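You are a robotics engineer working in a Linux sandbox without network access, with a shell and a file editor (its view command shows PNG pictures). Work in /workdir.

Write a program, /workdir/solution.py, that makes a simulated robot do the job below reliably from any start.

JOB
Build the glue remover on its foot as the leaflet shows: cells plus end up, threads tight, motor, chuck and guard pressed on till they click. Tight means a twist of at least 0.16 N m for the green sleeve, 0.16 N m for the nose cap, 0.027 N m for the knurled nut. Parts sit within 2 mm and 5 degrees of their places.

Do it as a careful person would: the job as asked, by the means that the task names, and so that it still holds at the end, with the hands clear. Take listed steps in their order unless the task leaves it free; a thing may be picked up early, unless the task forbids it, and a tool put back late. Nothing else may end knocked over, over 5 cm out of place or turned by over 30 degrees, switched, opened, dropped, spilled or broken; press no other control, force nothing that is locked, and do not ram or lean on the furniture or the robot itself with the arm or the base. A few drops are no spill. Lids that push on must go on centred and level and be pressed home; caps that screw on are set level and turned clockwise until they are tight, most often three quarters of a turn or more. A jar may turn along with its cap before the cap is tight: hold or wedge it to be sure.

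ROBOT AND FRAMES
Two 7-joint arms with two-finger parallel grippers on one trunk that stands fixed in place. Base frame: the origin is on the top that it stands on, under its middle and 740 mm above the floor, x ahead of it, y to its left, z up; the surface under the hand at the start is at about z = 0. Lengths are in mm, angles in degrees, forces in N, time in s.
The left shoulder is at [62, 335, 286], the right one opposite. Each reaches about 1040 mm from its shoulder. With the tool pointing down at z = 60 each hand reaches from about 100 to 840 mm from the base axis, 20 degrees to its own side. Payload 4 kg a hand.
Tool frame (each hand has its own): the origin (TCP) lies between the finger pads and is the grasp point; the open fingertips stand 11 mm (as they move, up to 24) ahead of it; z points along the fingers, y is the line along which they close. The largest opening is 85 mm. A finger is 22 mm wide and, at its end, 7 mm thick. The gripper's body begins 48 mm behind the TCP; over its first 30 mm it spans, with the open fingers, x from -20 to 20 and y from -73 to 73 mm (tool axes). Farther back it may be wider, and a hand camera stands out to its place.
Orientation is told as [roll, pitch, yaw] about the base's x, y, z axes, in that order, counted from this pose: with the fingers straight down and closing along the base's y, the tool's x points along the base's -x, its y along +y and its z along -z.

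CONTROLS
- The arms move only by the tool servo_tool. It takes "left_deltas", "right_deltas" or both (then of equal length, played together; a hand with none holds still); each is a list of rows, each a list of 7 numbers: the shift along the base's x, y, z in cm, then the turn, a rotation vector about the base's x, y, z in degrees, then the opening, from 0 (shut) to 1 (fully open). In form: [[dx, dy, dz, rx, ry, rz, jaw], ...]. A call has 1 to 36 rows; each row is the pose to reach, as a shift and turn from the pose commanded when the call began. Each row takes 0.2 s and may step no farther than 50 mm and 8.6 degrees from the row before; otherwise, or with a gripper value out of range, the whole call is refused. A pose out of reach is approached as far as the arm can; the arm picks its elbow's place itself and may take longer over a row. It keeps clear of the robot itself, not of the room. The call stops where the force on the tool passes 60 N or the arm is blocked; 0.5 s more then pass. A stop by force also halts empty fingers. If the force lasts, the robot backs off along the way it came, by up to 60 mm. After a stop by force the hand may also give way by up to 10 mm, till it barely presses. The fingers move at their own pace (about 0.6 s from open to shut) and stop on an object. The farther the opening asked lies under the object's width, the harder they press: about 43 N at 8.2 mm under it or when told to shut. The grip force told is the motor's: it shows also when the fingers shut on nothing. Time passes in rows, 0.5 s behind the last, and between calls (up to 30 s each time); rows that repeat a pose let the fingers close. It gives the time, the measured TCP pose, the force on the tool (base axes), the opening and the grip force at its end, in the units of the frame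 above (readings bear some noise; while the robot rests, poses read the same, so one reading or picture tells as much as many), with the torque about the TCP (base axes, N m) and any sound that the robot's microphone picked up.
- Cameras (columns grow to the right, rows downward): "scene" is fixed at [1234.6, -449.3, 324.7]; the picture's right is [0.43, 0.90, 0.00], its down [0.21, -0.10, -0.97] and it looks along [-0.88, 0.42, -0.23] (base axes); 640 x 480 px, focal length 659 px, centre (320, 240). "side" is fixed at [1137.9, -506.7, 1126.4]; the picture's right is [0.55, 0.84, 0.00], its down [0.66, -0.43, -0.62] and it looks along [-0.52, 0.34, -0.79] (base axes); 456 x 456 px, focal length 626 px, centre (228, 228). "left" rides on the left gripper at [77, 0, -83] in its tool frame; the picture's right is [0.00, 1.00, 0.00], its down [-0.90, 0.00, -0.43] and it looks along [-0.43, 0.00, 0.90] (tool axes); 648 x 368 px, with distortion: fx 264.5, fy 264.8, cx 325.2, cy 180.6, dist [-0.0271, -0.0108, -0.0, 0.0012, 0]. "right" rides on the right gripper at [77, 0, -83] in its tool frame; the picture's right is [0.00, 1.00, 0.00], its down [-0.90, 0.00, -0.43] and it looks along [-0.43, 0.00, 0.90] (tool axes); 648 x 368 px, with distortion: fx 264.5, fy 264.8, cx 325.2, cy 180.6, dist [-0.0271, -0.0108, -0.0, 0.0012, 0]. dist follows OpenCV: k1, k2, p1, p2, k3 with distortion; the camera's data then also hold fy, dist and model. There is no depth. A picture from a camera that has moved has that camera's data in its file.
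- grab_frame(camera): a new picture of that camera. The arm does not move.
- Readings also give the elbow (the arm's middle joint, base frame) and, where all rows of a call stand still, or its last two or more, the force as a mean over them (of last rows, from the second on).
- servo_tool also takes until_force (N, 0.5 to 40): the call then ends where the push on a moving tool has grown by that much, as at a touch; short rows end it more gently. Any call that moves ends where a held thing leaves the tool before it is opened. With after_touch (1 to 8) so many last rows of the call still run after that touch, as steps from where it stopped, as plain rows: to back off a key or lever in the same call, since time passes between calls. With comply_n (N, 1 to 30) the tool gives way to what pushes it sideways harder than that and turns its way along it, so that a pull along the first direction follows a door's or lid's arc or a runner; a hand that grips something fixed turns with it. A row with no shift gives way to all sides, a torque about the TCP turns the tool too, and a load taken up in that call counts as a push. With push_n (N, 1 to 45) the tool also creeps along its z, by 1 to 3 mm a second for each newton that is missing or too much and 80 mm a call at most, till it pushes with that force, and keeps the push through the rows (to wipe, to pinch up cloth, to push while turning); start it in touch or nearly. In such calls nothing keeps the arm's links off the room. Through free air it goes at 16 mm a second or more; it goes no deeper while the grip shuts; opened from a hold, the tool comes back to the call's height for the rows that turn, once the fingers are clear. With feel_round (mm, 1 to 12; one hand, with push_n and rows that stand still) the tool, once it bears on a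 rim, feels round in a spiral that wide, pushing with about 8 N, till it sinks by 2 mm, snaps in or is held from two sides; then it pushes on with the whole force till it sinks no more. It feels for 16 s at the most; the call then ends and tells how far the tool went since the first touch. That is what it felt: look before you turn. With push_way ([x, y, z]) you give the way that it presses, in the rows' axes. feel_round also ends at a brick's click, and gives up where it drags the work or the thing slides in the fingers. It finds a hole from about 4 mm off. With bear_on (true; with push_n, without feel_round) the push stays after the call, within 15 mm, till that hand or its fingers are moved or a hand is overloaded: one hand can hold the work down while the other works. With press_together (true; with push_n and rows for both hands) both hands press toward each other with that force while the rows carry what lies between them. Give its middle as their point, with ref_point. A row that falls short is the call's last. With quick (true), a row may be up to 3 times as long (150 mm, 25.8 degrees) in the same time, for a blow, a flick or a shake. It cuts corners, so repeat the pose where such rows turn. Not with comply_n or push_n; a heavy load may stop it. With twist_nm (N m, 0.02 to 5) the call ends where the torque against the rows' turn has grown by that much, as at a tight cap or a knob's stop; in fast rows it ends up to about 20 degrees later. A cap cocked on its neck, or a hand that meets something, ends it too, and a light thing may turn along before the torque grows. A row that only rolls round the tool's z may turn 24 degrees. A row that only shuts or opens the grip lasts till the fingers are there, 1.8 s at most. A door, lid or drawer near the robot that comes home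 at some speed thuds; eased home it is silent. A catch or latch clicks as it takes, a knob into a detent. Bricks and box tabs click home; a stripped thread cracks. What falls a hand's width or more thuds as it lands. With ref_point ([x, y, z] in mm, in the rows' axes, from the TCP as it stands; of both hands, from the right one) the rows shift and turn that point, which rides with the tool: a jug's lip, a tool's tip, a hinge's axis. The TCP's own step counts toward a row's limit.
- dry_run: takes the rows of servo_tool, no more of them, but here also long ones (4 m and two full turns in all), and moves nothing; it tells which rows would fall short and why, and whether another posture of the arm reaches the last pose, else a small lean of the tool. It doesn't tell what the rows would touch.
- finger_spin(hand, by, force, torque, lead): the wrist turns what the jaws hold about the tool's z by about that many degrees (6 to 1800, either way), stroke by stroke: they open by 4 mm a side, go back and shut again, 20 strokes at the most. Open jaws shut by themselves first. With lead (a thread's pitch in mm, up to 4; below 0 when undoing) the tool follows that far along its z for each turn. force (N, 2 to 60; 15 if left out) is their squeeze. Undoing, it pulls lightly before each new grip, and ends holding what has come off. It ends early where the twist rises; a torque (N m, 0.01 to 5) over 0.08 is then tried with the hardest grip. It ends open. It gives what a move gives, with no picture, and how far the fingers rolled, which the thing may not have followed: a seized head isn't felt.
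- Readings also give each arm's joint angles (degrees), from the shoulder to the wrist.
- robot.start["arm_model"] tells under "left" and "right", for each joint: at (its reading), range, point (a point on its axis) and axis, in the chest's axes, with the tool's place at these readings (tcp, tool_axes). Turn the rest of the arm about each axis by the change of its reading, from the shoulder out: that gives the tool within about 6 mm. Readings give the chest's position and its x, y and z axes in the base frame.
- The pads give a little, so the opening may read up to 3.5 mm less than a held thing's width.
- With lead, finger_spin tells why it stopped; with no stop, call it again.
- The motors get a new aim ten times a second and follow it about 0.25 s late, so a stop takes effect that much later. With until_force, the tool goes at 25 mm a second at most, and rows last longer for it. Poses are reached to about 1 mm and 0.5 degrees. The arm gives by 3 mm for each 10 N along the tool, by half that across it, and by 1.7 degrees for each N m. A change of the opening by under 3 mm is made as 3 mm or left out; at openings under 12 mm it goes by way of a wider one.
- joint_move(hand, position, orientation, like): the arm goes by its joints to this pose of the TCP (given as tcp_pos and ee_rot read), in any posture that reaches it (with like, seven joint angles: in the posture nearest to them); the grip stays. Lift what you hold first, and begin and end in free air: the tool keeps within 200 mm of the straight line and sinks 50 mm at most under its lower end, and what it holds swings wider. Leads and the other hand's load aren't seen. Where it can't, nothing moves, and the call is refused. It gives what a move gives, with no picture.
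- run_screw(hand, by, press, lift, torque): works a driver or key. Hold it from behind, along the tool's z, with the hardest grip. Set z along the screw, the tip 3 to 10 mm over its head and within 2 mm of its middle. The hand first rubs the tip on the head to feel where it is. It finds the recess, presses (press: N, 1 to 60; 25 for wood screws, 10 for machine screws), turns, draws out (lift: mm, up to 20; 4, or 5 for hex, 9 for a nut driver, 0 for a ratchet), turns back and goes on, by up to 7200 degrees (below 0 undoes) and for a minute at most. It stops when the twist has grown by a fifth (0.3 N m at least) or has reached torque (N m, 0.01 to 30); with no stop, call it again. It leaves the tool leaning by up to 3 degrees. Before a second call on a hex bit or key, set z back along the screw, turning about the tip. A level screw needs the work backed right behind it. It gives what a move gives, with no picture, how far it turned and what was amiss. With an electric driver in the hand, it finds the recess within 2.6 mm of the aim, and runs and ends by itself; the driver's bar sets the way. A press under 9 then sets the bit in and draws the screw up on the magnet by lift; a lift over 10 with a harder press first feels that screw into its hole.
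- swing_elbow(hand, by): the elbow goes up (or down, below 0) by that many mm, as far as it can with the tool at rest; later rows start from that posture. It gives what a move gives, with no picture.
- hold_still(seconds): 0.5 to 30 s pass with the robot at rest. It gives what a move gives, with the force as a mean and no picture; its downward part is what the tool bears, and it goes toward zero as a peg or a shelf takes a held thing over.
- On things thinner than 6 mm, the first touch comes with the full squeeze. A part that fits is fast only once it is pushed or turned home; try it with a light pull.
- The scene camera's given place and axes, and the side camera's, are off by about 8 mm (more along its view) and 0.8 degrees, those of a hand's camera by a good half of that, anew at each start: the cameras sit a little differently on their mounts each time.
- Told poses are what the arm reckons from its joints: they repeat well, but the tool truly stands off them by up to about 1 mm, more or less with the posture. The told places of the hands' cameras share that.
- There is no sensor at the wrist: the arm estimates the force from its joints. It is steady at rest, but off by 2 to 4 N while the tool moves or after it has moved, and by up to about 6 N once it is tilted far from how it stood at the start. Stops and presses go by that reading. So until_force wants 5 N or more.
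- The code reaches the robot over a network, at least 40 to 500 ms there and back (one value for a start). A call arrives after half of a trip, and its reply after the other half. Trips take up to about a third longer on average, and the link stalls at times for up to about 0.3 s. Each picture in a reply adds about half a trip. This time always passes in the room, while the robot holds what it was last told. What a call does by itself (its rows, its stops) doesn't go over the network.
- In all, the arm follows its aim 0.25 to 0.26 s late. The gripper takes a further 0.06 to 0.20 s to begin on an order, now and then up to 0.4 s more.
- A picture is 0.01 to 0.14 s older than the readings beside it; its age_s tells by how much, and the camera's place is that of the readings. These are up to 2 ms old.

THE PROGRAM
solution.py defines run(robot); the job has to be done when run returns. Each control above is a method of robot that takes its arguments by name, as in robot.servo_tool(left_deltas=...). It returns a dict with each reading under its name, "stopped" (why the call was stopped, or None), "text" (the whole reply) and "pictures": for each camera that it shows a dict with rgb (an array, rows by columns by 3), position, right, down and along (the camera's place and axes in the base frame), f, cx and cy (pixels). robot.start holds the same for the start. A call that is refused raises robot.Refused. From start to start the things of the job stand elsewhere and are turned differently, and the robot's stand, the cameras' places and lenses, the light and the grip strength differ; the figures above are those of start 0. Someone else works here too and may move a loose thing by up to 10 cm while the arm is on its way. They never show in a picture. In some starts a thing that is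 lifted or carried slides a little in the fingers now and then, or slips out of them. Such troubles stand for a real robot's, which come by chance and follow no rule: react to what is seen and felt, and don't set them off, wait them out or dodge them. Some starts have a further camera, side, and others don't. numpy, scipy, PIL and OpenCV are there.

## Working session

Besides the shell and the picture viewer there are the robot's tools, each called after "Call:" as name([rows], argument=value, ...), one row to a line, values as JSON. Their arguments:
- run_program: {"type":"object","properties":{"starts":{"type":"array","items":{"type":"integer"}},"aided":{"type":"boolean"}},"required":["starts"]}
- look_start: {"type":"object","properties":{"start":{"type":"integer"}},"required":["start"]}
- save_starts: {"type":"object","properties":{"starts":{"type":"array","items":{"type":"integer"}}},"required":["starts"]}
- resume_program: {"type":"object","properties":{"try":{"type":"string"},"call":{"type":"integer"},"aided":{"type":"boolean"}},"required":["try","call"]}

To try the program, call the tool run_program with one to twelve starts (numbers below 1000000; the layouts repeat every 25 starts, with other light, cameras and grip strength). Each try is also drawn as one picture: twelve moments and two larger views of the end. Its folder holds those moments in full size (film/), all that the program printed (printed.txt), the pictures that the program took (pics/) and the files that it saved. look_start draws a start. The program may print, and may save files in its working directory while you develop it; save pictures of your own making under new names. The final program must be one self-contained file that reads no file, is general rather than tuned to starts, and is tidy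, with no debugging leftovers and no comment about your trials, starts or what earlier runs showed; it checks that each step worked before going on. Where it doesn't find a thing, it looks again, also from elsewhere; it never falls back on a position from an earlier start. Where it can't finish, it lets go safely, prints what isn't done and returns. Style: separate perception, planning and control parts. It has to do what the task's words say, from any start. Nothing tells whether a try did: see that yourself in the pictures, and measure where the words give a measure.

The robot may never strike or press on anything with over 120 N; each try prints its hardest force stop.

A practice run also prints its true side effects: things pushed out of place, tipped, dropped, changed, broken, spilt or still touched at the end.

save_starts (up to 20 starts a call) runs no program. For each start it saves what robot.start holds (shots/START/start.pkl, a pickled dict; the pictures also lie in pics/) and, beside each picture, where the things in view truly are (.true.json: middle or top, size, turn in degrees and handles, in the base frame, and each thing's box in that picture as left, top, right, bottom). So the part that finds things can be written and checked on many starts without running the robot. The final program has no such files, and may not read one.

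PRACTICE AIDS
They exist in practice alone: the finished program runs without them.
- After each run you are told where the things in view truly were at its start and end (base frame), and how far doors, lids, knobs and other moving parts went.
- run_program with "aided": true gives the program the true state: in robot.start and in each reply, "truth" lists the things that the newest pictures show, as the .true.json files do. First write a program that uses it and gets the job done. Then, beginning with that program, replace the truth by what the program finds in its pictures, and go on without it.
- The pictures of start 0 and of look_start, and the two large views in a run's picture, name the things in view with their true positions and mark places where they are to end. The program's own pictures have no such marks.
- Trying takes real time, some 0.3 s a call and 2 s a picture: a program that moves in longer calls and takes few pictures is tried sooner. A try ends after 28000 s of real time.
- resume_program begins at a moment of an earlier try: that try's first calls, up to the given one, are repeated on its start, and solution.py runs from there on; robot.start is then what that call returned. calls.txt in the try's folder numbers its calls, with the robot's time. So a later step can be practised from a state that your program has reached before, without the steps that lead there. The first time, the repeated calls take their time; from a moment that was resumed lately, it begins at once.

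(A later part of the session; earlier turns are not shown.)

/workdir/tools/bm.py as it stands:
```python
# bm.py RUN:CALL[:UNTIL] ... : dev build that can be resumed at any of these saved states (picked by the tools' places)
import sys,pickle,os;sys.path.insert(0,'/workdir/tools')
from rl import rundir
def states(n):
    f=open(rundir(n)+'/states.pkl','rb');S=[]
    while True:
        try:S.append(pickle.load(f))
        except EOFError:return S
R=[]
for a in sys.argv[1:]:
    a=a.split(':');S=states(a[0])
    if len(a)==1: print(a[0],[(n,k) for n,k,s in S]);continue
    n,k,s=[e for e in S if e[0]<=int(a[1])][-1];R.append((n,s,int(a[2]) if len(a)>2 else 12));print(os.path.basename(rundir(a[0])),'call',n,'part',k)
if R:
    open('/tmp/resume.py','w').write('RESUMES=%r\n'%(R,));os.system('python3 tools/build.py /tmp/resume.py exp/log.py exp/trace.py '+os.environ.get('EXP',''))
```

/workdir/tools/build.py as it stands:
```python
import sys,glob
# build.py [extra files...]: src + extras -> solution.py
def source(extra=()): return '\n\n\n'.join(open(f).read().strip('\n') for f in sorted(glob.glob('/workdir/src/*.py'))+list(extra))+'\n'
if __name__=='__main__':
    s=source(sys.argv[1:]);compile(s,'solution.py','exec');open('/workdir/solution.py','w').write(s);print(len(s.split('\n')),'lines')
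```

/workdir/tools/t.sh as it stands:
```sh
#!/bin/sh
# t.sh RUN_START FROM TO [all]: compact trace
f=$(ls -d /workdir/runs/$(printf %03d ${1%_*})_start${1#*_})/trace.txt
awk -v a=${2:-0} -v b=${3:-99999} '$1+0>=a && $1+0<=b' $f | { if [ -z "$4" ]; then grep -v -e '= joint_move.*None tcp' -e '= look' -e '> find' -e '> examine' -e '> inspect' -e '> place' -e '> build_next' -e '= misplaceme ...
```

```bash
cd /workdir && W=260 tools/t.sh 61_149 425 456 | grep -v -e '= play' -e '= search' -e '= spin' | head -20; echo ...; W=260 tools/t.sh 61_149 636 720 | grep -v -e '= play' -e '= search' -e '= spin' | head -40; python3 tools/bm.py 061_149; sed -n 1,60p tools/dev.py
```

```text
 426 1038 < _stand_over -> (315.4,150.6,121.6)/ax[0.0,0.0,-1.0]/y60.0 
 432 1157 < screw -> True 
 432 1157 > sits(nose cap,94,2.60)
 439 1169 = measure(nose cap,[2],[94.0,96.5,99.0,101.5]) -> (0.58,(315.8,150.4,95.0)/ax[-0.007,0.004,1.0]/y-89.8) 
 439 1169 < inspect -> True (0.1,0.1,94.7)/ax[-0.004,-0.007,1.0]/y-0.0 [1.7s]
 439 1169 < sits -> True [1.7s]
 439 1169 ===== brass chuck
 446 1182 = identify(brass chuck,[2],(244.2,-196.8,6.0)/ax[-0.827,-0.562,0.0]/y-144.8) -> (0.56,(244.3,-196.8,6.0)/ax[-0.83,-0.558,0.0]/y-146.3,0.26) 
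 446 1182 < examine -> True (244.3,-196.8,6.0)/ax[-0.83,-0.558,0.0]/y-146.3 [3.9s]
 446 1182 = plan_toward_seat(brass chuck,[2],0.60,True) False [5.6s]
 446 1182 > take(brass chuck,Carry(2.45 right w11.5 open[25.5,25.5] grasp(-21.7,-0.0,4.5)/ax[0.966,0.0,0.259]/y0.0 goal(195.6,294.1,6.0)/ax[-0.866,0.5,0.0]/y60.0 above[35,24,0,131,-1,40,-1] over[71,54,1,63,-18,61,-92]))
 455 1205 = fit_gripped(brass chuck,(244.3,-196.5,6.0)/ax[-0.83,-0.558,0.0]/y-146.3,[2]) -> (9.6,-0.1,19.4)/ax[-0.965,-0.0,0.261]/y0.6 
...
 638 1718 = fit_held(brass chuck,(9.5,0.1,20.1)/ax[-0.966,-0.0,0.258]/y-0.7) -> (9.5,0.1,20.1)/ax[-0.966,-0.0,0.258]/y-0.7 
 649 1738 = identify(brass chuck,[2],(196.0,134.5,6.0)/ax[-0.866,0.5,-0.0]/y-39.6) -> (0.53,(196.0,134.5,6.0)/ax[-0.866,0.501,-0.0]/y16.3,0.16) [2.4s]
 649 1738 < examine -> True (196.0,134.5,6.0)/ax[-0.866,0.501,-0.0]/y16.3 [6.5s]
 649 1738 = plan_toward_seat(brass chuck,[2],0.60,False) True 
 649 1738 > take(brass chuck,Carry(3.78 right w11.5 open[25.5,25.5] grasp(-20.3,-0.0,13.0)/ax[1.0,0.0,-0.0]/y0.0 goal(316.2,151.1,115.3)/up/y120.2 above[75,39,0,96,0,46,75] over[-9,86,-58,98,-40,44,140]))
 656 1756 = fit_gripped(brass chuck,(196.1,134.6,6.1)/ax[-0.868,0.497,-0.0]/y-29.5,[1]) -> (-13.0,-0.3,20.3)/ax[1.0,-0.001,-0.0]/y18.0 
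 658 1759 < take held (-13.0,-0.3,20.3)/ax[1.0,-0.001,-0.0]/y18.0 planned (-13.0,0.0,20.3)/ax[1.0,0.0,-0.0]/y90.0 
 658 1759 > insert()
 664 1770 = fit_held(brass chuck,(-13.0,-0.3,20.3)/ax[1.0,-0.001,-0.0]/y18.0) -> (-13.0,-0.3,20.3)/ax[1.0,-0.001,-0.0]/y18.0 
 665 1772 > _feel_in((316.2,151.1,115.3)/up/y120.2)
 667 1778 < _feel_in -> True 
 669 1781 > sits(brass chuck,115,4.70)
 679 1800 = measure(brass chuck,[2],[114.0,116.5,119.0,121.5]) -> (0.57,(316.0,151.8,115.5)/ax[0.004,-0.025,1.0]/y-89.8) 
 679 1800 < inspect -> True (-1.3,0.3,115.2)/ax[0.025,0.004,1.0]/y-0.0 [1.7s]
 679 1800 < sits -> True [1.7s]
 679 1800 > click(brass chuck)
 679 1800 > _stand_over(brass chuck,24.00,0.00,0.00,40)
 679 1800 = plan_stand([12],30.65,[2],40) -> (8,[61.82,37.09,0.01,74.93,-0.01,67.98,-1.81]) 
 684 1810 < _stand_over -> (315.7,151.6,163.1)/ax[0.0,0.0,-1.0]/y60.0 
 691 1821 < click -> 12.60 
 691 1821 > sits(brass chuck,114,2.50)
 698 1832 = measure(brass chuck,[2],[114.0,116.5,119.0,121.5]) -> (0.53,(316.0,150.8,114.6)/ax[0.007,-0.006,1.0]/y-89.8) 
 698 1832 < inspect -> True (-0.2,0.2,114.3)/ax[0.006,0.007,1.0]/y-0.0 [2.2s]
 698 1832 < sits -> True [2.2s]
 698 1832 ===== steel rod
 704 1847 = identify(steel rod,[2],(246.1,-143.0,3.3)/ax[0.0,0.003,1.0]/y-92.3) -> (0.79,(246.1,-143.1,3.3)/ax[0.0,0.004,1.0]/y-92.3,1.00) 
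 704 1847 < examine -> True (246.1,-143.1,3.3)/ax[0.0,0.004,1.0]/y-92.3 
 704 1847 = plan_toward_seat(steel rod,[2],0.60,False) True 
 704 1847 > take(steel rod,Carry(1.19 right w3.0 open[17.0,17.0] grasp(0.0,0.0,58.6)/ax[0.0,0.0,-1.0]/y120.0 goal(316.1,150.6,124.3)/up/y-89.8 above[45,13,0,134,0,33,-18] over[62,36,0,72,0,72,-32]))
 711 1858 = fit_gripped(steel rod,(246.1,-143.1,3.3)/ax[0.002,0.002,1.0]/y-92.3,[1]) -> (-0.2,0.0,59.3)/ax[0.002,-0.0,-1.0]/y120.1 
 713 1861 < take held (-0.2,0.0,59.3)/ax[0.002,-0.0,-1.0]/y120.1 planned (0.0,0.0,58.6)/ax[0.0,0.0,-1.0]/y120.0 
 713 1861 > insert()
 715 1866 PRINT Setback: the right arm was stopped on its way: stopped (right hand): the held thing left the tool; the commanded pose is now the measured one
 715 1866 > recover()
 716 1867 PRINT While putting a part away: the steel rod slipped out of the fingers
 716 1867 ===== steel rod
 716 1867 > review()
 716 1867 > verify(steel rod)
 716 1867 > sits(steel rod,124,3.00)
061_149 [(48, 0), (81, 1), (114, 2), (140, 2), (176, 3), (207, 4), (260, 5), (318, 6), (385, 7), (439, 8), (575, 8), (698, 9), (716, 9), (763, 9), (838, 9), (883, 10), (947, 11)]
import sys,time;sys.path.insert(0,'/workdir/tools')
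from rl import *
import build
open('/tmp/devsrc.py','w').write(build.source())
exec(compile(build.source(),'/tmp/devsrc.py','exec'))
M0=Pose([0.52,5.79,4.9],turn([-0.21,0.13,-0.13]))
def tool_of(o,h): return Pose(o[h+'_tcp_pos'],Rotation.from_euler('xyz',o[h+'_ee_rot'],degrees=True).as_matrix()@TOOL_DOWN)
def views_of(n,h='right',mount=M0):
    V=[];last=None
    for k,name,kw,o,dt in load(n):
        if h+'_tcp_pos' in o: last=o
        if k and h in o['pictures']:
            v=View(o['pictures'][h],mount,tool_of(last,h),last[h+'_grip_width']);v.call=k;v.truth=o.get('truth');V.append(v)
    return V
def draw(v,items,centre=None,half=None,px=380,gam=.75,label='',others=()):
    if centre is None: centre=items[0][1](items[0][0].middle)
    half=half or items[0][0].reach*1.25
    c=v.project(np.array(centre,float));s=px/2/(half*v.scale(centre))
    A=np.array([[s,0,px/2-s*c[0]],[0,s,px/2-s*c[1]]])
    im=cv2.warpAffine(v.rgb,A,(px,px),flags=cv2.INTER_CUBIC);im=(255*(im.clip(0,255)/255)**gam).astype(np.uint8)[...,::-1].copy()
    for sh,po in items:
        _,u,n,w=outline_in(v,sh,po,others)
        for a in u@A[:,:2].T+A[:,2]: cv2.circle(im,(int(a[0]*16),int(a[1]*16)),14,(0,0,255),-1,cv2.LINE_AA,4)
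    cv2.putText(im,label,(3,14),0,.45,(0,255,255),1);return im
def save(ims,cols,f='/workdir/v/a.png'):
    ims=list(ims)
    while len(ims)%cols: ims.append(ims[0]*0)
    cv2.imwrite(f,np.vstack([np.hstack(ims[i:i+cols]) for i in range(0,len(ims),cols)]))
def lie(shape,c,yaw):
    R=turn(Z*yaw)@turn(Y*90);return Pose(np.array(c,float)-R@shape.middle,R)
SH={'purple cell':'CELL','contact bridge':'BRIDGE','round board':'BOARD','motor cup':'CUP','steel rod':'ROD','silver motor':'MOTOR','green sleeve':'SLEEVE','nose cap':'CAP','brass chuck':'CHUCK','knurled nut':'NUT','rod guard':'GUARD','parts block':'BLOCK'}
def true_pose(t):
    s=globals()[SH[t['name']]]
    if t['tilt']>45: return s,lie(s,t['centre'],t['yaw']-(90 if t['name']=='rod guard' else 0))
    return s,upright([*t['centre'][:2],t['foot_top_z'][0]],t['yaw'])
def start_of(i):
    import pickle;return pickle.load(open(f'/workdir/shots/{i}/start.pkl','rb'))
def start_views(s):
    return {c:View(p,None,*((tool_of(s,c),85.) if c in('left','right') else ())) for c,p in s['pictures'].items()}
def all_views(n,mounts={}):
    """hand views of a run, with .call .truth .side"""
    L=load(n);s=L[0][3];V=[];last={h:s for h in('left','right')}
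    mat={h:mat_tint(s['pictures'][h]['rgb']) for h in last};cam={h:tool_of(s,h).inv()@View(s['pictures'][h]).told for h in last}
    for k,name,kw,o,dt in L[1:]:
        for h in last:
            if h+'_tcp_pos' in o: last[h]=o
            if h in o['pictures']:
                v=View(o['pictures'][h],mounts.get(h),None,last[h][h+'_grip_width'],mat[h]);v.tool=v.told@cam[h].inv();v.call=k;v.truth=o.get('truth');v.side=h;V.append(v)
    return V
def data(n):
    import pickle
    tags,m,leaf=pickle.load(open(rundir(n)+'/meta.pkl','rb'));tags=dict(tags);V=all_views(n,{h:Pose(*m[h][:2]) for h in m})
    for v in V: v.tag=tags.get(v.call,'cal')
    return V,Pose(*next(m[h][2] for h in m if m[h][2])),Pose(*leaf)
DATA=['29_3','29_17']+['30_%d'%i for i in(0,2,5,6,7,9,12,13,15,18,20)]
NM=dict(zip(['purple cell','purple cell','contact bridge','round board','motor cup','silver motor','green sleeve','nose cap','brass chuck','steel rod','knurled nut','rod guard'],PARTS))
def tpose(t):
    if t['name']=='parts block': return BLOCK,upright([*t['centre'][:2],0],t['yaw'])
    p=NM[t['name']];side=45<t['tilt']<135;z=t['centre'][2]-p.radius if side else t['foot_top_z'][0]
    z=0 if z<2 else PLATE_TOP if 12<z<15 else z
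```

```bash
cd /workdir && W=190 tools/t.sh 61_150 246 335 | grep -v -e '= search' -e '= spin' | head -90
```

```text
 246 581 = play([6],push_n=6.90,feel_round=2.50) tcp(409.0,-52.4,101.7) F[-0.3,5.3,5.9] w27.2 
 246 581 > _draw_out(11.91)
 247 583 = play([5]) tcp(409.5,-50.1,105.6) F[-0.4,2.0,-1.2] w27.2 
 248 584 = play([2]) tcp(409.2,-52.3,105.4) F[-1.0,2.0,-1.1] w27.2 
 249 585 = play([2]) tcp(409.2,-52.2,105.5) F[-1.0,2.1,-1.1] w27.2 
 250 586 = play([2]) tcp(409.3,-52.0,110.9) F[-1.7,1.7,-2.0] w27.2 
 250 586 < _feel_in -> False 
 251 588 = play([3]) tcp(409.9,-52.4,124.8) F[-0.7,1.4,-2.2] w27.2 
 252 588 = fit_held(motor,(-26.9,0.0,24.6)/ax[0.978,0.006,-0.206]/y0.2) -> (-29.8,-0.1,21.7)/ax[0.983,0.004,-0.184]/y0.2 
 252 588 PRINT Setback: the motor has slid in the fingers and has to be taken anew
 252 588 > recover()
 252 588 > set_down((538.4,-187.2,14.1)/ax[-1.0,0.006,0.0]/y179.7,[18.01,31.39,-3.22,111.38,13.24,26.62,147.99],41.70)
 256 596 = fit_held(motor,(-29.8,-0.1,21.7)/ax[0.983,0.004,-0.184]/y0.2) -> (-29.8,-0.1,21.7)/ax[0.983,0.004,-0.184]/y0.2 
 257 600 = play([12],uf=9) tcp(504.7,-186.4,35.0) F[-1.7,2.2,-1.5] w27.2 
 258 603 = play([13],uf=5) -> TOUCH8 tcp(505.2,-187.3,30.9) F[-1.0,0.1,-0.5] w27.2 
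 259 604 = play([3],41.70) tcp(505.2,-187.3,30.9) F[-1.1,0.3,-1.1] w42.0 
 260 606 = play([5]) tcp(505.0,-187.4,61.0) F[-0.7,-0.6,-0.9] w42.0 
 261 607 = play([3]) tcp(505.4,-187.3,96.2) F[1.1,0.3,0.2] w42.0 
 261 607 ===== motor
 261 607 > review()
 261 607 > verify(motor cup)
 261 607 > sits(motor cup,58.60,1.60)
 262 609 = play([3],85.00) tcp(505.1,-187.2,95.5) F[1.2,0.3,0.1] w84.8 
 267 619 = measure(motor cup,[2],[58.6,61.1]) -> (0.63,(401.1,-35.0,59.7)/ax[0.002,-0.01,1.0]/y-3.3) 
 267 619 < inspect -> True (1.0,-0.3,59.4)/ax[0.002,-0.01,1.0]/y-3.4 [2.1s]
 267 619 < sits -> True [2.1s]
 267 619 < verify -> True [2.1s]
 273 630 = identify(motor,[2],(540.5,-188.5,14.1)/ax[-1.0,0.002,0.0]/y-179.9) -> (0.57,(540.5,-188.4,14.1)/ax[-1.0,0.002,0.0]/y179.9,0.23) 
 273 630 < examine -> True (540.5,-188.4,14.1)/ax[-1.0,0.002,0.0]/y179.9 [1.9s]
 273 630 = plan_toward_seat(motor,[2],0.60,True) True 
 273 630 > take(motor,Carry(2.65 right w27.7 open[41.7,41.7] grasp(-18.4,0.0,31.5)/ax[0.978,-0.0,-0.208]/y-0.0 goal(401.1,-35.2,67.3)/up/y120.0 above[18,31,-3,111,13,27,149] over[-22,72,-41,
 276 639 = play([3],41.70) tcp(508.4,-188.0,92.8) F[-0.9,0.9,-0.9] w42.0 
 277 642 = play([8],uf=9) tcp(509.1,-188.1,54.4) F[-0.8,-0.4,0.1] w42.0 
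 279 644 = play([8],uf=7) tcp(508.2,-188.5,32.1) F[0.5,-0.1,0.3] w42.0 
 280 646 = play([3],0) tcp(508.3,-188.4,32.6) F[0.4,-0.3,0.7] w27.7 
 281 646 = fit_gripped(motor,(539.6,-188.9,14.1)/ax[-1.0,0.008,0.0]/y179.7,[1]) -> (-27.5,-0.1,25.2)/ax[0.978,0.006,-0.207]/y0.2 
 282 648 = play([4]) tcp(508.1,-188.4,40.3) F[-1.1,0.9,-1.7] w27.7 
 283 650 = play([5]) -> stopped in row 5 (right hand): the held thing left the tool; the commanded pose is now the measured one tcp(508.2,-189.2,92.8) F[-1.8,2.1,-1.2] w0.0 
 284 651 = play([3],0) tcp(508.2,-189.2,92.7) F[-1.7,2.0,-1.3] w0.0 
 284 651 PRINT Setback: the motor slipped out of the fingers
 284 651 > recover()
 284 651 ===== motor
 284 651 > review()
 284 651 > verify(motor cup)
 284 651 > sits(motor cup,58.60,1.60)
 285 653 = play([3],85.00) tcp(508.2,-189.2,92.6) F[-1.5,2.0,-1.2] w85.1 
 290 662 = measure(motor cup,[2],[58.6,61.1]) -> (0.64,(401.0,-34.9,59.6)/ax[0.006,-0.025,1.0]/y-2.5) 
 290 662 < inspect -> True (1.0,-0.2,59.3)/ax[0.006,-0.025,1.0]/y-2.5 
 290 662 < sits -> True 
 290 662 < verify -> True 
 290 662 < examine -> False None 
 297 678 = identify(motor,[2],(523.4,-165.0,14.1)/ax[-0.999,0.036,0.0]/y178.1) -> (0.62,(523.4,-165.0,14.1)/ax[-0.999,0.036,0.0]/y177.8,0.24) 
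 297 678 < examine -> True (523.4,-165.0,14.1)/ax[-0.999,0.036,0.0]/y177.8 [1.9s]
 297 678 = plan_toward_seat(motor,[2],0.60,True) True 
 297 678 > take(motor,Carry(2.77 right w27.7 open[41.7,41.7] grasp(-18.4,-0.0,31.5)/ax[0.978,0.0,-0.208]/y0.0 goal(401.1,-35.3,67.3)/up/y120.0 above[22,31,-4,112,17,27,139] over[-22,72,-41,9
 300 691 = play([3],41.70) tcp(491.3,-163.9,92.1) F[-0.1,0.4,0.6] w41.7 
 301 693 = play([8],uf=9) tcp(492.0,-163.9,54.2) F[-1.7,0.8,-0.3] w41.7 
 303 696 = play([8],uf=7) tcp(491.9,-164.2,32.3) F[-0.7,2.9,-1.8] w41.7 
 304 697 = play([3],0) tcp(491.5,-164.4,32.2) F[-0.8,2.2,-0.4] w27.7 
 305 697 = fit_gripped(motor,(523.2,-165.3,14.1)/ax[-0.999,0.04,0.0]/y177.6,[1]) -> (-27.2,-0.1,24.4)/ax[0.978,-0.001,-0.208]/y0.5 
 306 699 = play([4]) tcp(491.5,-163.9,40.8) F[-1.3,0.7,-1.1] w27.7 
 307 700 = play([5]) tcp(492.1,-164.5,93.4) F[0.0,-0.5,-2.4] w27.7 
 307 700 < take held (-27.2,-0.1,24.4)/ax[0.978,-0.001,-0.208]/y0.5 planned (-27.0,0.0,24.5)/ax[0.978,0.0,-0.208]/y0.0 
 307 700 > insert()
 308 704 PRINT Setback: the right arm was stopped on its way: stopped (right hand): the held thing left the tool; the commanded pose is now the measured one
 308 704 > recover()
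 309 705 = play([3],0) tcp(533.4,-129.4,193.8) F[-1.8,1.9,-0.3] w0.0 
 309 705 PRINT While putting a part away: the motor slipped out of the fingers
 309 705 ===== motor
 309 705 > review()
 309 705 > verify(motor cup)
 309 705 > sits(motor cup,58.60,1.60)
 310 707 = play([3],85.00) tcp(533.4,-129.4,193.8) F[-2.1,1.8,-0.4] w84.8 
 314 716 = measure(motor cup,[2],[58.6,61.1]) -> (0.63,(400.9,-34.9,59.6)/ax[0.016,-0.024,1.0]/y-4.0) 
 314 716 < inspect -> True (0.9,-0.2,59.3)/ax[0.016,-0.024,1.0]/y-4.0 
 314 716 < sits -> True 
 314 716 < verify -> True 
 314 716 < examine -> False None 
 321 732 = identify(motor,[2],(551.3,-64.4,14.1)/ax[-0.919,0.395,0.0]/y133.8) -> (0.57,(551.3,-64.4,14.1)/ax[-0.919,0.395,0.0]/y153.8,0.30) 
 321 732 < examine -> True (551.3,-64.4,14.1)/ax[-0.919,0.395,0.0]/y153.8 [2.6s]
 321 732 = plan_toward_seat(motor,[2],0.60,True) False [4.9s]
 321 732 > take(motor,Carry(2.59 right w56.7 open[70.7,70.7] grasp(-10.3,-0.0,28.4)/ax[1.0,0.0,0.0]/y90.0 goal(534.6,-198.9,14.2)/ax[-0.866,0.5,0.0]/y60.0 above[31,44,0,84,0,52,-144] over[18
 324 748 = play([3],70.70) tcp(524.9,-53.4,84.4) F[0.0,0.9,1.3] w70.8 
 325 750 = play([8],uf=9) tcp(525.0,-53.1,46.5) F[0.1,1.0,1.0] w70.8 
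 327 753 = play([8],uf=7) tcp(524.3,-53.1,24.4) F[0.1,0.6,0.0] w70.8 
 328 755 = play([3],0) tcp(524.2,-53.2,24.4) F[0.2,0.4,0.2] w56.8 
 329 755 = fit_gripped(motor,(550.2,-64.4,14.2)/ax[-0.917,0.4,0.0]/y155.5,[2]) -> (0.1,-28.1,10.1)/ax[-0.002,1.0,0.0]/y-21.2 
 330 756 = play([4]) tcp(524.1,-52.6,32.4) F[0.0,0.2,-1.4] w56.8 
 331 758 = play([5]) tcp(524.1,-52.8,84.4) F[0.7,0.8,-0.7] w56.8 
 331 758 < take held (0.1,-28.1,10.1)/ax[-0.002,1.0,0.0]/y-21.2 planned (0.0,-28.4,10.3)/ax[0.0,1.0,0.0]/y180.0 
```

```bash
cd /workdir && for s in 149 150 154 157; do grep -h -B1 "has slid in" runs/061_start$s/trace.txt | grep fit_held | sed -E 's/ +/ /g' | cut -c1-200; done; W=190 tools/t.sh 61_157 515 560 | grep -v -e '= search' -e '= spin' | head -50
```

```text
 133 328 = fit_held(contact bridge, (-0.1, 0.0, 23.3)/ax[-0.003, -0.0, -1.0]/y-150.0) -> (0.2, -0.2, 28.2)/ax[0.02, -0.002, -1.0]/y-149.9 
 252 588 = fit_held(motor, (-26.9, 0.0, 24.6)/ax[0.978, 0.006, -0.206]/y0.2) -> (-29.8, -0.1, 21.7)/ax[0.983, 0.004, -0.184]/y0.2 
 650 1853 = fit_held(rod guard, (-48.9, 0.3, 52.5)/ax[0.827, -0.001, -0.562]/y0.1) -> (-51.9, 0.3, 51.2)/ax[0.862, -0.003, -0.506]/y0.1 
 433 1083 = fit_held(nose cap, (-10.3, -0.1, 23.8)/ax[0.313, -0.001, -0.95]/y148.6) -> (-12.3, 0.1, 23.6)/ax[0.392, -0.0, -0.92]/y147.8 
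 751 1953 = fit_held(rod guard, (-21.7, -0.1, 35.4)/ax[0.829, 0.002, -0.56]/y-0.4) -> (-25.5, -0.2, 31.7)/ax[0.888, 0.003, -0.461]/y-0.4 
 516 1380 = fit_foot_freely((315.0,51.1,0.3)/up/y-89.7,[8]) -> (0.63,(315.9,50.6,-0.9)/ax[0.001,0.002,1.0]/y-90.1) 
 520 1390 = fit_foot_freely((315.0,51.1,0.3)/up/y-89.7,[8]) -> (0.63,(313.0,49.6,-0.7)/ax[0.007,-0.003,1.0]/y-90.4) 
 520 1390 < calibrate -> True mount (-3.7,1.4,1.4) [-0.06,0.1,0.03] foot (314.6,50.0,0.3)/up/y-90.1 [10.6s]
 524 1400 = play([3],32.00) tcp(183.4,-230.2,85.1) F[1.0,0.8,3.5] w31.7 
 525 1402 = play([8],uf=9) tcp(183.5,-229.4,46.6) F[0.7,0.3,4.0] w31.7 
 527 1403 = play([1]) tcp(184.6,-230.5,43.0) F[0.0,0.8,2.3] w31.7 
 528 1404 = play([2]) tcp(184.0,-230.5,43.1) F[0.1,0.6,2.1] w31.7 
 529 1405 = play([2]) tcp(183.8,-231.3,42.8) F[-0.3,1.0,2.0] w31.7 
 530 1406 = play([2]) tcp(185.0,-230.2,42.9) F[-0.6,0.4,2.6] w31.7 
 531 1408 = play([6],uf=7) -> TOUCH4 tcp(184.8,-230.7,39.2) F[1.2,1.0,3.9] w31.9 
 531 1408 PRINT Setback: the fingers met something above the brass chuck
 531 1408 > recover()
 532 1409 = play([3]) tcp(185.1,-231.2,74.6) F[1.0,0.0,1.1] w31.7 
 532 1409 ===== brass chuck
 532 1409 > review()
 533 1411 = play([3],85.00) tcp(184.7,-231.2,74.2) F[1.0,0.0,0.7] w85.1 
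 542 1429 = identify(brass chuck,[2],(187.0,-244.4,6.0)/ax[0.225,0.974,0.0]/y77.0) -> (0.52,(187.0,-244.4,6.0)/ax[0.225,0.974,0.0]/y76.9,0.26) [3.1s]
 542 1429 < examine -> True (187.0,-244.4,6.0)/ax[0.225,0.974,0.0]/y76.9 [7.3s]
 542 1429 = plan_toward_seat(brass chuck,[2],2.10,True) False [4.6s]
 542 1429 > take(brass chuck,Carry(7.34 left w24.0 open[44.2,44.2] grasp(-19.1,4.2,10.9)/ax[1.0,0.0,0.0]/y-90.0 goal(395.4,233.9,6.0)/ax[-0.866,0.5,0.0]/y60.0 above[77,48,0,75,0,57,-79] over
 546 1455 = play([3],44.21) tcp(185.2,-232.9,84.8) F[0.5,-0.7,2.1] w44.9 
 547 1457 = play([8],uf=9) tcp(185.1,-232.7,47.2) F[1.3,0.2,3.7] w44.9 
 549 1460 = play([8],uf=7) tcp(185.9,-232.3,24.9) F[0.2,0.4,2.0] w44.9 
 550 1462 = play([3],0) tcp(185.9,-232.3,25.4) F[-0.2,0.0,2.0] w25.5 
 551 1462 = fit_gripped(brass chuck,(187.8,-244.0,6.0)/ax[0.236,0.972,-0.0]/y-104.3,[2]) -> (1.0,11.5,19.3)/ax[0.261,-0.965,-0.0]/y-146.8 
 552 1463 = play([4]) tcp(186.1,-232.3,33.2) F[-0.3,-1.4,1.7] w25.5 
 553 1465 = play([5]) tcp(186.2,-231.9,85.8) F[1.0,-0.2,1.2] w25.5 
 553 1465 < take held (1.0,11.5,19.3)/ax[0.261,-0.965,-0.0]/y-146.8 planned (1.2,11.6,19.1)/ax[0.259,-0.966,0.0]/y15.0 
 553 1465 > set_down((395.4,233.9,6.0)/ax[-0.866,0.5,0.0]/y60.0,[15.91,25.22,-0.1,124.59,0.07,30.19,-91.05],44.21)
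 557 1471 = fit_held(brass chuck,(1.0,11.5,19.3)/ax[0.261,-0.965,-0.0]/y-146.8) -> (1.0,11.5,19.3)/ax[0.261,-0.965,-0.0]/y-146.8 
 558 1474 = play([11],uf=9) tcp(383.7,236.0,30.6) F[3.0,-0.5,3.0] w25.3 
 559 1477 = play([13],uf=5) -> TOUCH9 tcp(384.1,235.8,25.1) F[1.7,-0.3,3.6] w25.3 
 560 1478 = play([3],44.21) tcp(384.1,235.8,25.1) F[2.0,-0.3,3.1] w44.0 
```

```bash
cd /workdir && W=190 tools/t.sh 61_150 205 246 all | grep -v -e '= search' -e '= spin' -e '= look' -e 'joint_move' | head -60; cat src/40_scene.py
```

```text
 205 488 = play([4],uf=9) tcp(402.9,-36.3,95.3) F[-0.7,1.8,1.2] w38.9 
 205 488 > _feel_in((400.2,-34.4,58.2)/up/y179.6)
 206 489 = play([2]) tcp(403.9,-35.6,95.6) F[-1.3,1.2,0.3] w38.9 
 207 490 = play([2]) tcp(403.1,-36.3,95.5) F[-0.8,1.3,0.9] w38.9 
 208 491 = play([2]) tcp(403.1,-36.3,95.4) F[-0.8,1.3,0.8] w38.9 
 209 494 = play([13],uf=6) -> TOUCH12 tcp(402.7,-35.3,87.2) F[-1.2,-0.2,1.3] w38.9 
 210 496 = play([6],push_n=8.80) tcp(402.8,-35.2,87.2) F[-2.4,-1.3,7.5] w38.9 
 211 498 = play([9],push_n=7.80) tcp(403.2,-35.2,85.2) F[-0.8,-0.1,6.7] w38.9 
 211 498 < _feel_in -> True 
 212 500 = play([3],52.80) tcp(403.1,-35.4,85.2) F[0.3,-0.2,0.2] w52.4 
 213 502 = play([5]) tcp(402.7,-35.8,112.0) F[1.3,0.9,-0.9] w52.9 
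 213 502 > sits(motor cup,58.60,1.60)
 213 502 > inspect(motor cup)
 214 504 = play([3],85.00) tcp(402.7,-35.8,111.9) F[1.0,1.0,-1.0] w85.1 
 217 508 = misplacement(motor cup,[1]) -> [-0.75,0.21,-0.79] 
 219 514 = misplacement(motor cup,[1]) -> [-0.01,0.22,-0.28] 
 219 514 = measure(motor cup,[2],[58.6,61.1]) -> (0.66,(400.2,-34.6,59.2)/ax[0.005,-0.037,0.999]/y4.0) 
 219 514 < inspect -> True (0.1,0.2,58.9)/ax[0.005,-0.037,0.999]/y4.0 [2.2s]
 219 514 < sits -> True [2.2s]
 219 514 ===== motor
 219 514 > build_next()
 219 514 > place(motor)
 219 514 > find(motor)
 219 514 > examine(motor)
 225 526 = identify(motor,[2],(538.7,-186.9,14.1)/ax[-1.0,0.002,0.0]/y179.8) -> (0.58,(538.7,-186.9,14.1)/ax[-1.0,0.002,0.0]/y179.8,0.24) 
 225 526 < examine -> True (538.7,-186.9,14.1)/ax[-1.0,0.002,0.0]/y179.8 [2.6s]
 225 526 = plan_toward_seat(motor,[2],0.60,True) True 
 225 526 > take(motor,Carry(2.63 right w27.7 open[41.7,41.7] grasp(-18.4,-0.0,31.5)/ax[0.978,0.0,-0.208]/y0.0 goal(400.2,-35.1,67.3)/up/y120.0 above[18,31,-3,111,13,27,148] over[-22,72,-41,9
 228 535 = play([3],41.70) tcp(506.7,-187.0,92.9) F[-1.3,0.7,-0.4] w41.7 
 229 538 = play([8],uf=9) tcp(507.1,-186.8,54.4) F[-0.9,0.3,-0.2] w41.7 
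 231 540 = play([8],uf=7) tcp(507.0,-186.7,32.0) F[-1.4,1.7,-0.4] w41.7 
 232 542 = play([3],0) tcp(507.0,-186.9,32.5) F[-1.3,2.2,-0.4] w27.2 
 233 542 = fit_gripped(motor,(538.4,-187.2,14.1)/ax[-1.0,0.006,0.0]/y179.7,[1]) -> (-26.9,0.0,24.6)/ax[0.978,0.006,-0.206]/y0.2 
 234 544 = play([4]) tcp(506.8,-187.4,39.9) F[-1.0,1.3,-1.4] w27.2 
 235 546 = play([5]) tcp(506.5,-187.1,92.5) F[-0.1,0.0,-2.3] w27.2 
 235 546 < take held (-26.9,0.0,24.6)/ax[0.978,0.006,-0.206]/y0.2 planned (-27.0,0.0,24.5)/ax[0.978,0.0,-0.208]/y0.0 
 235 546 > insert()
 239 555 = play([2]) tcp(408.9,-51.7,128.0) F[-0.1,2.3,0.0] w27.2 
 240 555 = fit_held(motor,(-26.9,0.0,24.6)/ax[0.978,0.006,-0.206]/y0.2) -> (-26.9,0.0,24.6)/ax[0.978,0.006,-0.206]/y0.2 
 240 555 = misplacement(others=[1]) -> [0.07,-0.54,-0.08] 
 241 557 = play([4],uf=9) tcp(409.1,-51.4,109.2) F[-0.9,1.9,-2.0] w27.2 
 241 557 > _feel_in((400.3,-35.7,67.2)/up/y120.0)
 242 558 = play([2]) tcp(410.0,-52.2,109.5) F[-0.6,2.0,-1.3] w27.2 
 243 559 = play([2]) tcp(409.4,-51.6,110.2) F[-0.1,1.7,-2.1] w27.2 
 244 563 = play([16],uf=6) -> TOUCH12 tcp(408.9,-50.7,102.2) F[-1.9,2.7,1.2] w27.2 
 245 564 = play([6],push_n=5.90) tcp(408.7,-51.0,101.9) F[-1.5,4.0,5.6] w27.2 
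 246 581 = play([6],push_n=6.90,feel_round=2.50) tcp(409.0,-52.4,101.7) F[-0.3,5.3,5.9] w27.2 
 246 581 > _draw_out(11.91)
# ======================================================================================
# Perception: what is known of the table
# ======================================================================================

class Scene:
    """Where the things are, as far as the pictures have shown. Parts are loose on the table, or built
    on the foot; a part that is neither is in the hand or has to be searched for."""

    FAINT, LIKELY, SURE, PLAIN = 0.08, 0.2, 0.33, 0.55

    def __init__(self, views, foot, shoulders):
        self.foot = facing_mat(views, foot)
        self.leaflet = max((search_leaflet([view], self.foot) for view in views), key=lambda fit: fit[0])[1]
        self.posts = [(POST, Pose([*p[:2], 0])) for p in [*shoulders, np.zeros(3)]]
        self.block, self.loose, self.built, self.last_seen, self.ruled_out = None, {}, {}, {}, []

    def pose_of(self, part):
        return self.built.get(part) or self.loose.get(part)

    def forget(self, part):
        if self.pose_of(part) is not None:
            self.last_seen[part] = self.pose_of(part).p
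        self.built.pop(part, None)
        self.loose.pop(part, None)

    def things(self, but=None):
        """All that stands on the table, as (shape, pose)."""
        return [(FOOT, self.foot), (LEAFLET, self.leaflet), (LEAFLET_STAND, self.leaflet)] \
            + [(BLOCK, self.block), (PEDESTAL, self.block)] * (self.block is not None) \
            + [(part.shape, pose) for part, pose in {**self.loose, **self.built}.items() if part is not but]

    def near(self, point, but=None):
        """The things that might hide something at this point."""
        return [(shape, pose) for shape, pose in self.things(but)
                if shape not in (LEAFLET, LEAFLET_STAND) and norm((pose(shape.middle) - point)[:2]) < shape.reach + 70]

    def walls(self):
        """The walls, as (normal, offset): the room is where normal @ point < offset."""
        behind, left = self.foot.R[:, 1], -self.foot.R[:, 0]
        return [(behind, behind @ self.foot.p + TABLE_HIGH[1]), (left, left @ self.foot.p - TABLE_LOW[0])]

    def ground(self, points):
        """These points, moved to the top of whatever is under them."""
        points = np.array(points, float)
        points[..., 2] = MAT_TOP
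        for shape, pose, top in ((FOOT, self.foot, PLATE_TOP), (BLOCK, self.block, BLOCK_TOP)):
            if pose is not None:
                points[..., 2] += top * (np.abs(pose.local(points)[..., :2]) < shape.high[:2]).all(-1)
        return points

    def underfoot(self, part, pose):
        """The free height under a part, or a slender part's upper end, if it doesn't rest on the top below it."""
        gap = pose.p[2] - part.lift(slope_of(pose)) - self.ground(pose(part.shape.middle * (1 + part.slender)))[2]
        return gap if gap > 3 else 0.0

    # ---- loose things

    def grid_round(self, point, reach):
        middle = self.foot.local(point)[:2].clip(TABLE_LOW + 40, TABLE_HIGH - 40)
        return plan_grid(self.foot, np.maximum(middle - reach, TABLE_LOW + 5), np.minimum(middle + reach, TABLE_HIGH - 15))

    def update(self, views, grid):
        """Forget the parts that these views show to be gone, and search a grid for the missing ones.
        Gives the ratings of the searches."""
        self.follow_block(views, grid)
        ratings = {}
        for part in sorted(PARTS, key=lambda part: -part.shape.areas.sum()):
            if part in self.loose and self._gone(views, part):
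                self.forget(part)
            if self.pose_of(part) is None:
                ratings[part] = self.search(part, views, grid)
        return ratings

    def _gone(self, views, part):
        shape, pose = part.shape, self.loose[part]
        others = self.near(pose.p, part)
        views = [view for view in best_views(views, shape, pose, others) if view.scale(pose.p) * part.radius > 4]
        return bool(views) and colour_score(views, shape, pose, others) < 0.15 \
            and bare_share(views, pose(shape.points), others) > 0.5

    def follow_block(self, views, grid):
        """Fit the parts block anew, and search for it if it is unknown or has moved."""
        before, fits = self.block, [(self.SURE, None)]
        if before is not None:
            if not best_views(views, BLOCK, before):
                return
            fits.append(settle(views, BLOCK, before, [1.5, 2, 0, 0, 0, 0.7]))
            grid = self.grid_round(before.p, 230)
        if fits[-1][0] < 0.68:
            masks = [view.uncovered(self.things()[:3] + self.posts) for view in views]
            evidence = plan_evidence(views, masks, ("block", "pine"), grid + Z * BLOCK_TOP)
            for (p, yaw), slide in itertools.product(patches([(evidence, BLOCK.points)], grid, np.arange(0, 180, 4), 2),
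                                                     range(-36, 37, 9)):
                guess = upright(p * [1, 1, 0] + Z * MAT_TOP, yaw) @ Pose(X * slide)
                score, pose = settle(views, BLOCK, guess, [8, 8, 0, 0, 0, 4])
                fits.append((score - 0.05, pose))
        pose = max(fits, key=lambda fit: fit[0])[1]
        if pose is not None:
            self.move_block(pose if before is None else upright(pose.p, before.yaw + wrap(pose.yaw - before.yaw, 180)))

    def move_block(self, pose):
        before, self.block = self.block, pose
        for part, place in self.loose.items():
            if self.on_stand(part, place, before) and before.gap(pose)[0] > 4:
                self.loose[part] = pose @ before.inv() @ place

    def search(self, part, views, grid, hint=None, least=LIKELY):
        """Take the likeliest place of a loose part in these views, if there is one. Gives its rating."""
        span = min(6 if part.slender else 12, part.shape.reach / 2)
        stands = [self.block @ upright((0, 0, 0), yaw) @ Pose(part.stand) for yaw in (0, 180)] \
            if part.stand and self.block else []
        score, pose = self._best(part, [fit_resting(views, part, stand, self.near(stand.p, part), 4, 1.0)
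                                        for stand in stands])
        if score > (self.FAINT if part.slender else self.LIKELY):
            score += self.SURE
            if part.flat and self.block.local(pose.p)[0] > 0:
                self.block = self.block.turned(turn(Z * 180))
        else:
            guesses = [hint] * (hint is not None) + list(self._guesses(part, views, grid))
            score, pose = self._best(part, [self._fit_loose(part, views, guess, span) for guess in guesses])
        if score > least:
            self.loose[part] = pose
        return score

    def _guesses(self, part, views, grid):
        """Poses at which the pictures suggest a part."""
        masks = [view.uncovered([thing for thing in self.things(part) if thing[1] is not self.block] + self.posts)
                 for view in views]
        for slope in [UP, SIDE][part.slender:1 + (SIDE in part.rests)]:
            rest, yaws = part.resting(slope), range(0, 180, 5) if part.slender else range(0, 360, 15) if slope else [0]
            evidence = plan_evidence(views, masks, part.colours, self.ground(grid) + Z * rest(Z * part.centre)[2])
            count = 5 if part.slender else 1 if slope and part.flat else 3
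            for p, yaw in patches([(evidence, rest(part.shape.points))], grid, yaws, count):
                yield part.resting(slope, self.ground(p), yaw)
        if part.radius < 15 and not part.slender and norm(grid - self.foot.p).min() < 40:
            tower = self.tower()
            for x, y in itertools.product((-38, 0, 38), (-20, 20)):
                pose = part.resting(UP, self.foot([x, y, PLATE_TOP]))
                yield seek(best_views(views, part.shape, pose, tower), part.shape, pose, 19, (0,), tower, self.foot.R, 27)

    def _fit_loose(self, part, views, guess, span):
        others = self.near(guess.p, part)
        score, pose = fit_resting(views, part, guess, others, span)
        grounded = self._grounded(part, pose)
        if norm(grounded(part.shape.middle) - pose(part.shape.middle)) > 2:
            return fit_resting(views, part, grounded, others, span)
        return score, pose

    def _grounded(self, part, pose):
        """The nearest pose at which a part rests on the top under it."""
        return part.resting(part.rest_of(pose), self.ground(pose(part.shape.middle)), heading(pose.axis))

    def _best(self, part, fits):
        """The best of these fits that is possible."""
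        return max((fit for fit in fits if fit[0] > 0 and self._possible(part, fit[1])), key=lambda fit: fit[0],
                   default=(0.0, None))

    def _possible(self, part, pose):
        """Whether a pose is neither ruled out nor inside another thing. Hollow parts may sit round built ones."""
        centre = pose(part.shape.middle)
        core = centre + (pose(part.shape.points[::7]) - centre) * 0.4

        def within(shape, place):
            return (np.abs(place.local(core) - shape.middle) < 0.7 * (shape.high - shape.middle)).all(1).mean() > 0.5

        def cuts(shape, place):
            return shape.contains(place.local(pose(part.flesh))).mean() > (0.04 if shape is part.shape else 0.35)

        held_up = lies(pose) or not part.slender or self.on_stand(part, pose, self.block) or self.on_tower(part, pose)
        return held_up and (norm((centre - self.foot.p)[:2]) > 23 or centre[2] > 33) \
            and not any(other is part and norm(centre - place) < 10 for other, place in self.ruled_out) \
            and not any(within(other.shape, place) for other, place in self.loose.items() if other is not part) \
            and not any(cuts(other.shape, place) for other, place in self.built.items() if other is not part)

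    def rule_out(self, part, pose):
        self.ruled_out.append((part, pose(part.shape.middle)))
        self.forget(part)

    def identify(self, part, views, rough):
        """Tell from close views how a part rests or leans near a rough pose. Gives the rating, the pose
        and its lead over the best fit that points another way."""
        middle, others = rough(part.shape.middle), self.near(rough.p, part)

        def fits_from(guess):
            score, pose = fit_leaning(views, part, guess, others)
            grounded = self._grounded(part, pose)
            close = norm(grounded(part.shape.middle) - pose(part.shape.middle)) < 4 and grounded.axis @ pose.axis > 0.95
            return [(score - 0.06, pose)] * bool(part.leans(pose) or self.underfoot(part, pose)) \
                + [fit_resting(views, part, grounded, others) for _ in range(int(close))]

        if self.on_stand(part, rough, self.block):
            fits = [fit_resting(views, part, rough, others, 4, 1.0)]
            if part.slender and fits[0][0] > self.FAINT:
                return fits[0][0] + self.SURE, fits[0][1], 1.0
        else:
            options = [self._grounded(part, rough)] + [part.resting(rest, self.ground(middle)) for rest in (UP, DOWN)
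                                                       if rest in part.rests and rest != part.rest_of(rough)]
            fits = [fit_resting(views, part, option, others, 4) for option in options] + fits_from(rough)
        if self._best(part, fits)[0] < self.PLAIN:
            for guess in seek_freely(best_views(views, part.shape, rough, others), part.shape, middle + 4 * Z,
                                     20 if self.on_tower(part, rough) else min(6 + part.shape.reach / 2, 18), others):
                fits += fits_from(guess)
        if self._best(part, fits)[0] == 0:
            return 0.0, None, 0.0
        fits += fits_from(part.reversed(self._best(part, fits)[1]))
        score, pose = self._best(part, fits)
        if part.shape is CELL:
            lead = plus_end_lead(views, pose, others)
            return score, pose if lead > 0 else part.reversed(pose), abs(lead) / 4
        if part.slender:
            ends = pose(np.outer([0, part.height], Z))
            freedom = 2 * ends[:, 2] - self.ground(ends)[:, 2]
            return score, pose if freedom[1] >= freedom[0] else part.reversed(pose), 1.0
        rivals = [other for other, place in fits if place.axis @ pose.axis < 0.5]
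        return score, pose, score - max(rivals, default=0.0)

    @staticmethod
    def on_stand(part, pose, block):
        return bool(part.stand) and block is not None and slope_of(pose) < 5 \
            and norm(np.abs(block.local(pose.p)) - np.abs(part.stand)) < 9

    def sharpen_round(self, part, views):
        """Fit the close neighbours of a part anew."""
        centre = self.loose[part](part.shape.middle)
        for other, pose in list(self.loose.items()):
            if other is not part and not other.stand \
                    and norm(pose(other.shape.middle) - centre) < part.shape.reach + other.shape.reach + 30:
                score, pose = fit_resting(views, other, pose, self.near(pose.p, other), 4)
                if score > self.SURE:
                    self.loose[other] = pose

    # ---- the foot and what is built on it

    def rebase(self, foot):
        """Take over another reckoning of the foot's place."""
        change = foot @ self.foot.inv()
        self.foot, self.built = foot, {part: change @ pose for part, pose in self.built.items()}

    def on_tower(self, part, pose):
        return norm((pose(part.shape.middle) - self.foot.p)[:2]) < 30 and self.underfoot(part, pose) > 0

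    def tower(self, but=None):
        return [(FOOT, self.foot)] + [(part.shape, pose) for part, pose in self.built.items() if part is not but]

    def tower_top(self, but=None):
        return max(self.foot.local(pose(shape.points))[:, 2].max() for shape, pose in self.tower(but))

    def top_of(self, part):
        return self.built[part](Z * part.shape.high[2])

    def seat(self, part, height):
        """The pose of a part in line with its seat, with its bottom at this height over the foot's base."""
        host = NAMED.get(part.host)
        if host not in self.built:
            return self.foot @ Pose([part.offset, 0, height])
        return upright([*self.top_of(host)[:2], self.foot.p[2] + height], (self.built[host] if part.keyed else self.foot).yaw)

    def misplacement(self, view, but=None, others=()):
        """How far the tower seems to stand off its known place in this view, which is the arm's error."""
        return refine([view], Group(self.tower(but)), Pose(), [0.8, 0.8, 0.5, 0, 0, 0], others=others,
                      reaches=(3, 2, 1.5, 1.5)).p

    def measure(self, part, views, heights):
        """Fit a part on the tower, trying these heights of its bottom. Gives its rating and pose."""
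        others, fits = self.tower(part), []
        for height in heights:
            pose = refine(views, part.shape, self.seat(part, height), [0.8, 0.8, 2, 3, 3, 3 * part.keyed], others=others)
            fits.append((rating(views, part.shape, pose, others), pose))
        return max(fits, key=lambda fit: fit[0])
```

```bash
cd /workdir && cat tools/p1.py; sed -n 60,100p tools/dev.py
```

```text
exec(open('tools/dev.py').read())
from lay import things
import json
FEET=json.load(open('tools/feet.json'))
def true_scene(i):
    T=things(i);L=[t for t in T if t['name']=='leaflet'][0];f=FEET[str(i%25)]
    S=scene_of(upright([f[0]+2,f[1]-3,.3],f[2]),upright([*L['centre'][:2],0],L['yaw']));S.ruled_out=[]
    for t in T:
        if t['name']=='parts block': S.block=tpose(t)[1].shifted(Z*.3)
        elif t['name']!='leaflet':
            p=NM[t['name']];p=PARTS[0] if p is PARTS[1] and PARTS[0] not in S.loose else p;S.loose[p]=tpose(t)[1].shifted(Z*.3)
    return S
def workers_of(S,s,but,main=None):
    ch=[Chain(s,h) for h in('left','right')];pk=[parking_posture(c,S.walls()) for c in ch]
    pts=np.vstack([po(sh.bounds) for sh,po in S.things(but)])
    n,o=S.walls()[0];m=max((0,1),key=lambda k:min(o-n@ch[k].shoulder,400)-abs(norm((S.foot.p-ch[k].shoulder)[:2])-470))
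    return [Worker('LR'[k],Obstacles(ch[k],S.walls(),balls_of(ch[1-k],pk[1-k]),pts),pk[k],2.0*(k!=m)) for k in(m,1-m)]
if __name__=='__main__':
  for i in eval(sys.argv[1]):
    S=true_scene(i);s=start_of(i);out='%2d'%i;t0=time.time()
    for p in PARTS[5:]:
        if p in S.loose and not p.stand and norm((S.loose[p](p.shape.middle)-S.foot.p)[:2])<92:
            c=plan_set_down(S,p,workers_of(S,s,p),.6);out+=' [%s %s]'%(p.name.split()[-1][:3],c and '%s%.1f'%(c.side,c.cost))
            if c: S.loose[p]=c.goal
    for p in PARTS:
        if p in S.loose:
            out+=' %s '%p.name.split()[-1][:3]
            for k in range(3):
                W=workers_of(S,s,p);c,fin=plan_toward_seat(S,p,W,.6,k==0 and not p.stand)
                out+=('%s%.0f%s%s:%.1f'%(c.side,angle_between(-c.grasp.axis,Z),'f'*int(c.grasp.R[2,0]<-.01),'e'*int(abs(c.width-2*p.radius)>.1),c.cost) if c else '---')
                if fin or not c: break
                S.loose[p]=c.goal;out+='>'
        S.forget(p);S.built[p]=S.seat(p,p.heights.seat)
    print(out,round(time.time()-t0),flush=True)
    z=0 if z<2 else PLATE_TOP if 12<z<15 else z
    return p.shape,p.resting(SIDE if side else UP if t['tilt']<90 else DOWN,[*t['centre'][:2],z],t['yaw']-90*(t['name']=='rod guard' and side))
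def remount(n):
    import pickle,json,os
    f=rundir(n)+'/meta.pkl';tags,m,leaf=pickle.load(open(f,'rb'));V=[v for v in all_views(n) if v.call not in dict(tags)]
    for h in m:
        if not m[h][2]: continue
        F=Pose(*m[h][2]);S=[]
        for v in V:
            if v.side==h: v.camera=v.told@Pose(*m[h][:2]);r,q=settle([v],FOOT,F,[4,4,4,1,1,1]);S+=[(v,*e) for e in screw_pixels(v,q)]
        a,b,e=solve_mount(S,F);print(n,h,len(S),a,rotvec(a.R),b,round(e,2));m[h]=(a.p,a.R,(b.p,b.R))
    pickle.dump((tags,m,leaf),open(f,'wb'))
def scene_of(F,Lf):
    S=Scene.__new__(Scene);S.foot,S.leaflet,S.block,S.loose,S.built,S.ruled_out,S.last_seen=F,Lf,None,{},{},[],{};S.posts=[(POST,Pose(p)) for p in([0,0,0],[60,330,0],[60,-330,0])];return S
exec(open('/workdir/exp/trace.py').read().split('def _pack')[1].join(['def _pack','']).split('_build_next =')[0])
def states(n):
    import pickle
    f=open(rundir(n)+'/states.pkl','rb');S=[]
    while True:
        try:S.append(pickle.load(f))
        except EOFError:return S
def job_at(n,call=1e9):
    """the saved job state at the last part start before this call"""
    return _restore(None,[s for s in states(n) if s[0]<=call][-1][2])
def run_views(n):
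    A=job_at(n).crew.arms;V={}
    for k,name,kw,o,dt in load(n):
        for h,a in A.items():
            if h+'_grip_width' in o: a.width=o[h+'_grip_width']
            if name=='grab_frame' and h in o['pictures']: v=V[k]=a.view_of(o['pictures'][h]);v.call,v.truth,v.side=k,o.get('truth'),h
    return V
def truth(v,name): return [t for t in v.truth or [] if name in t['name']]
def some_views(n,calls):
    A=job_at(n).crew.arms;V={}
    for k,name,kw,o,dt in load(n,False):
        for h,a in A.items():
            if h+'_grip_width' in o: a.width=o[h+'_grip_width']
            if k in calls and name=='grab_frame' and h in o['pictures']:
                v=V[k]=a.view_of({**o['pictures'][h],'rgb':cv2.imdecode(o['pictures'][h]['rgb'],1)});v.call,v.side=k,h
    return V
```

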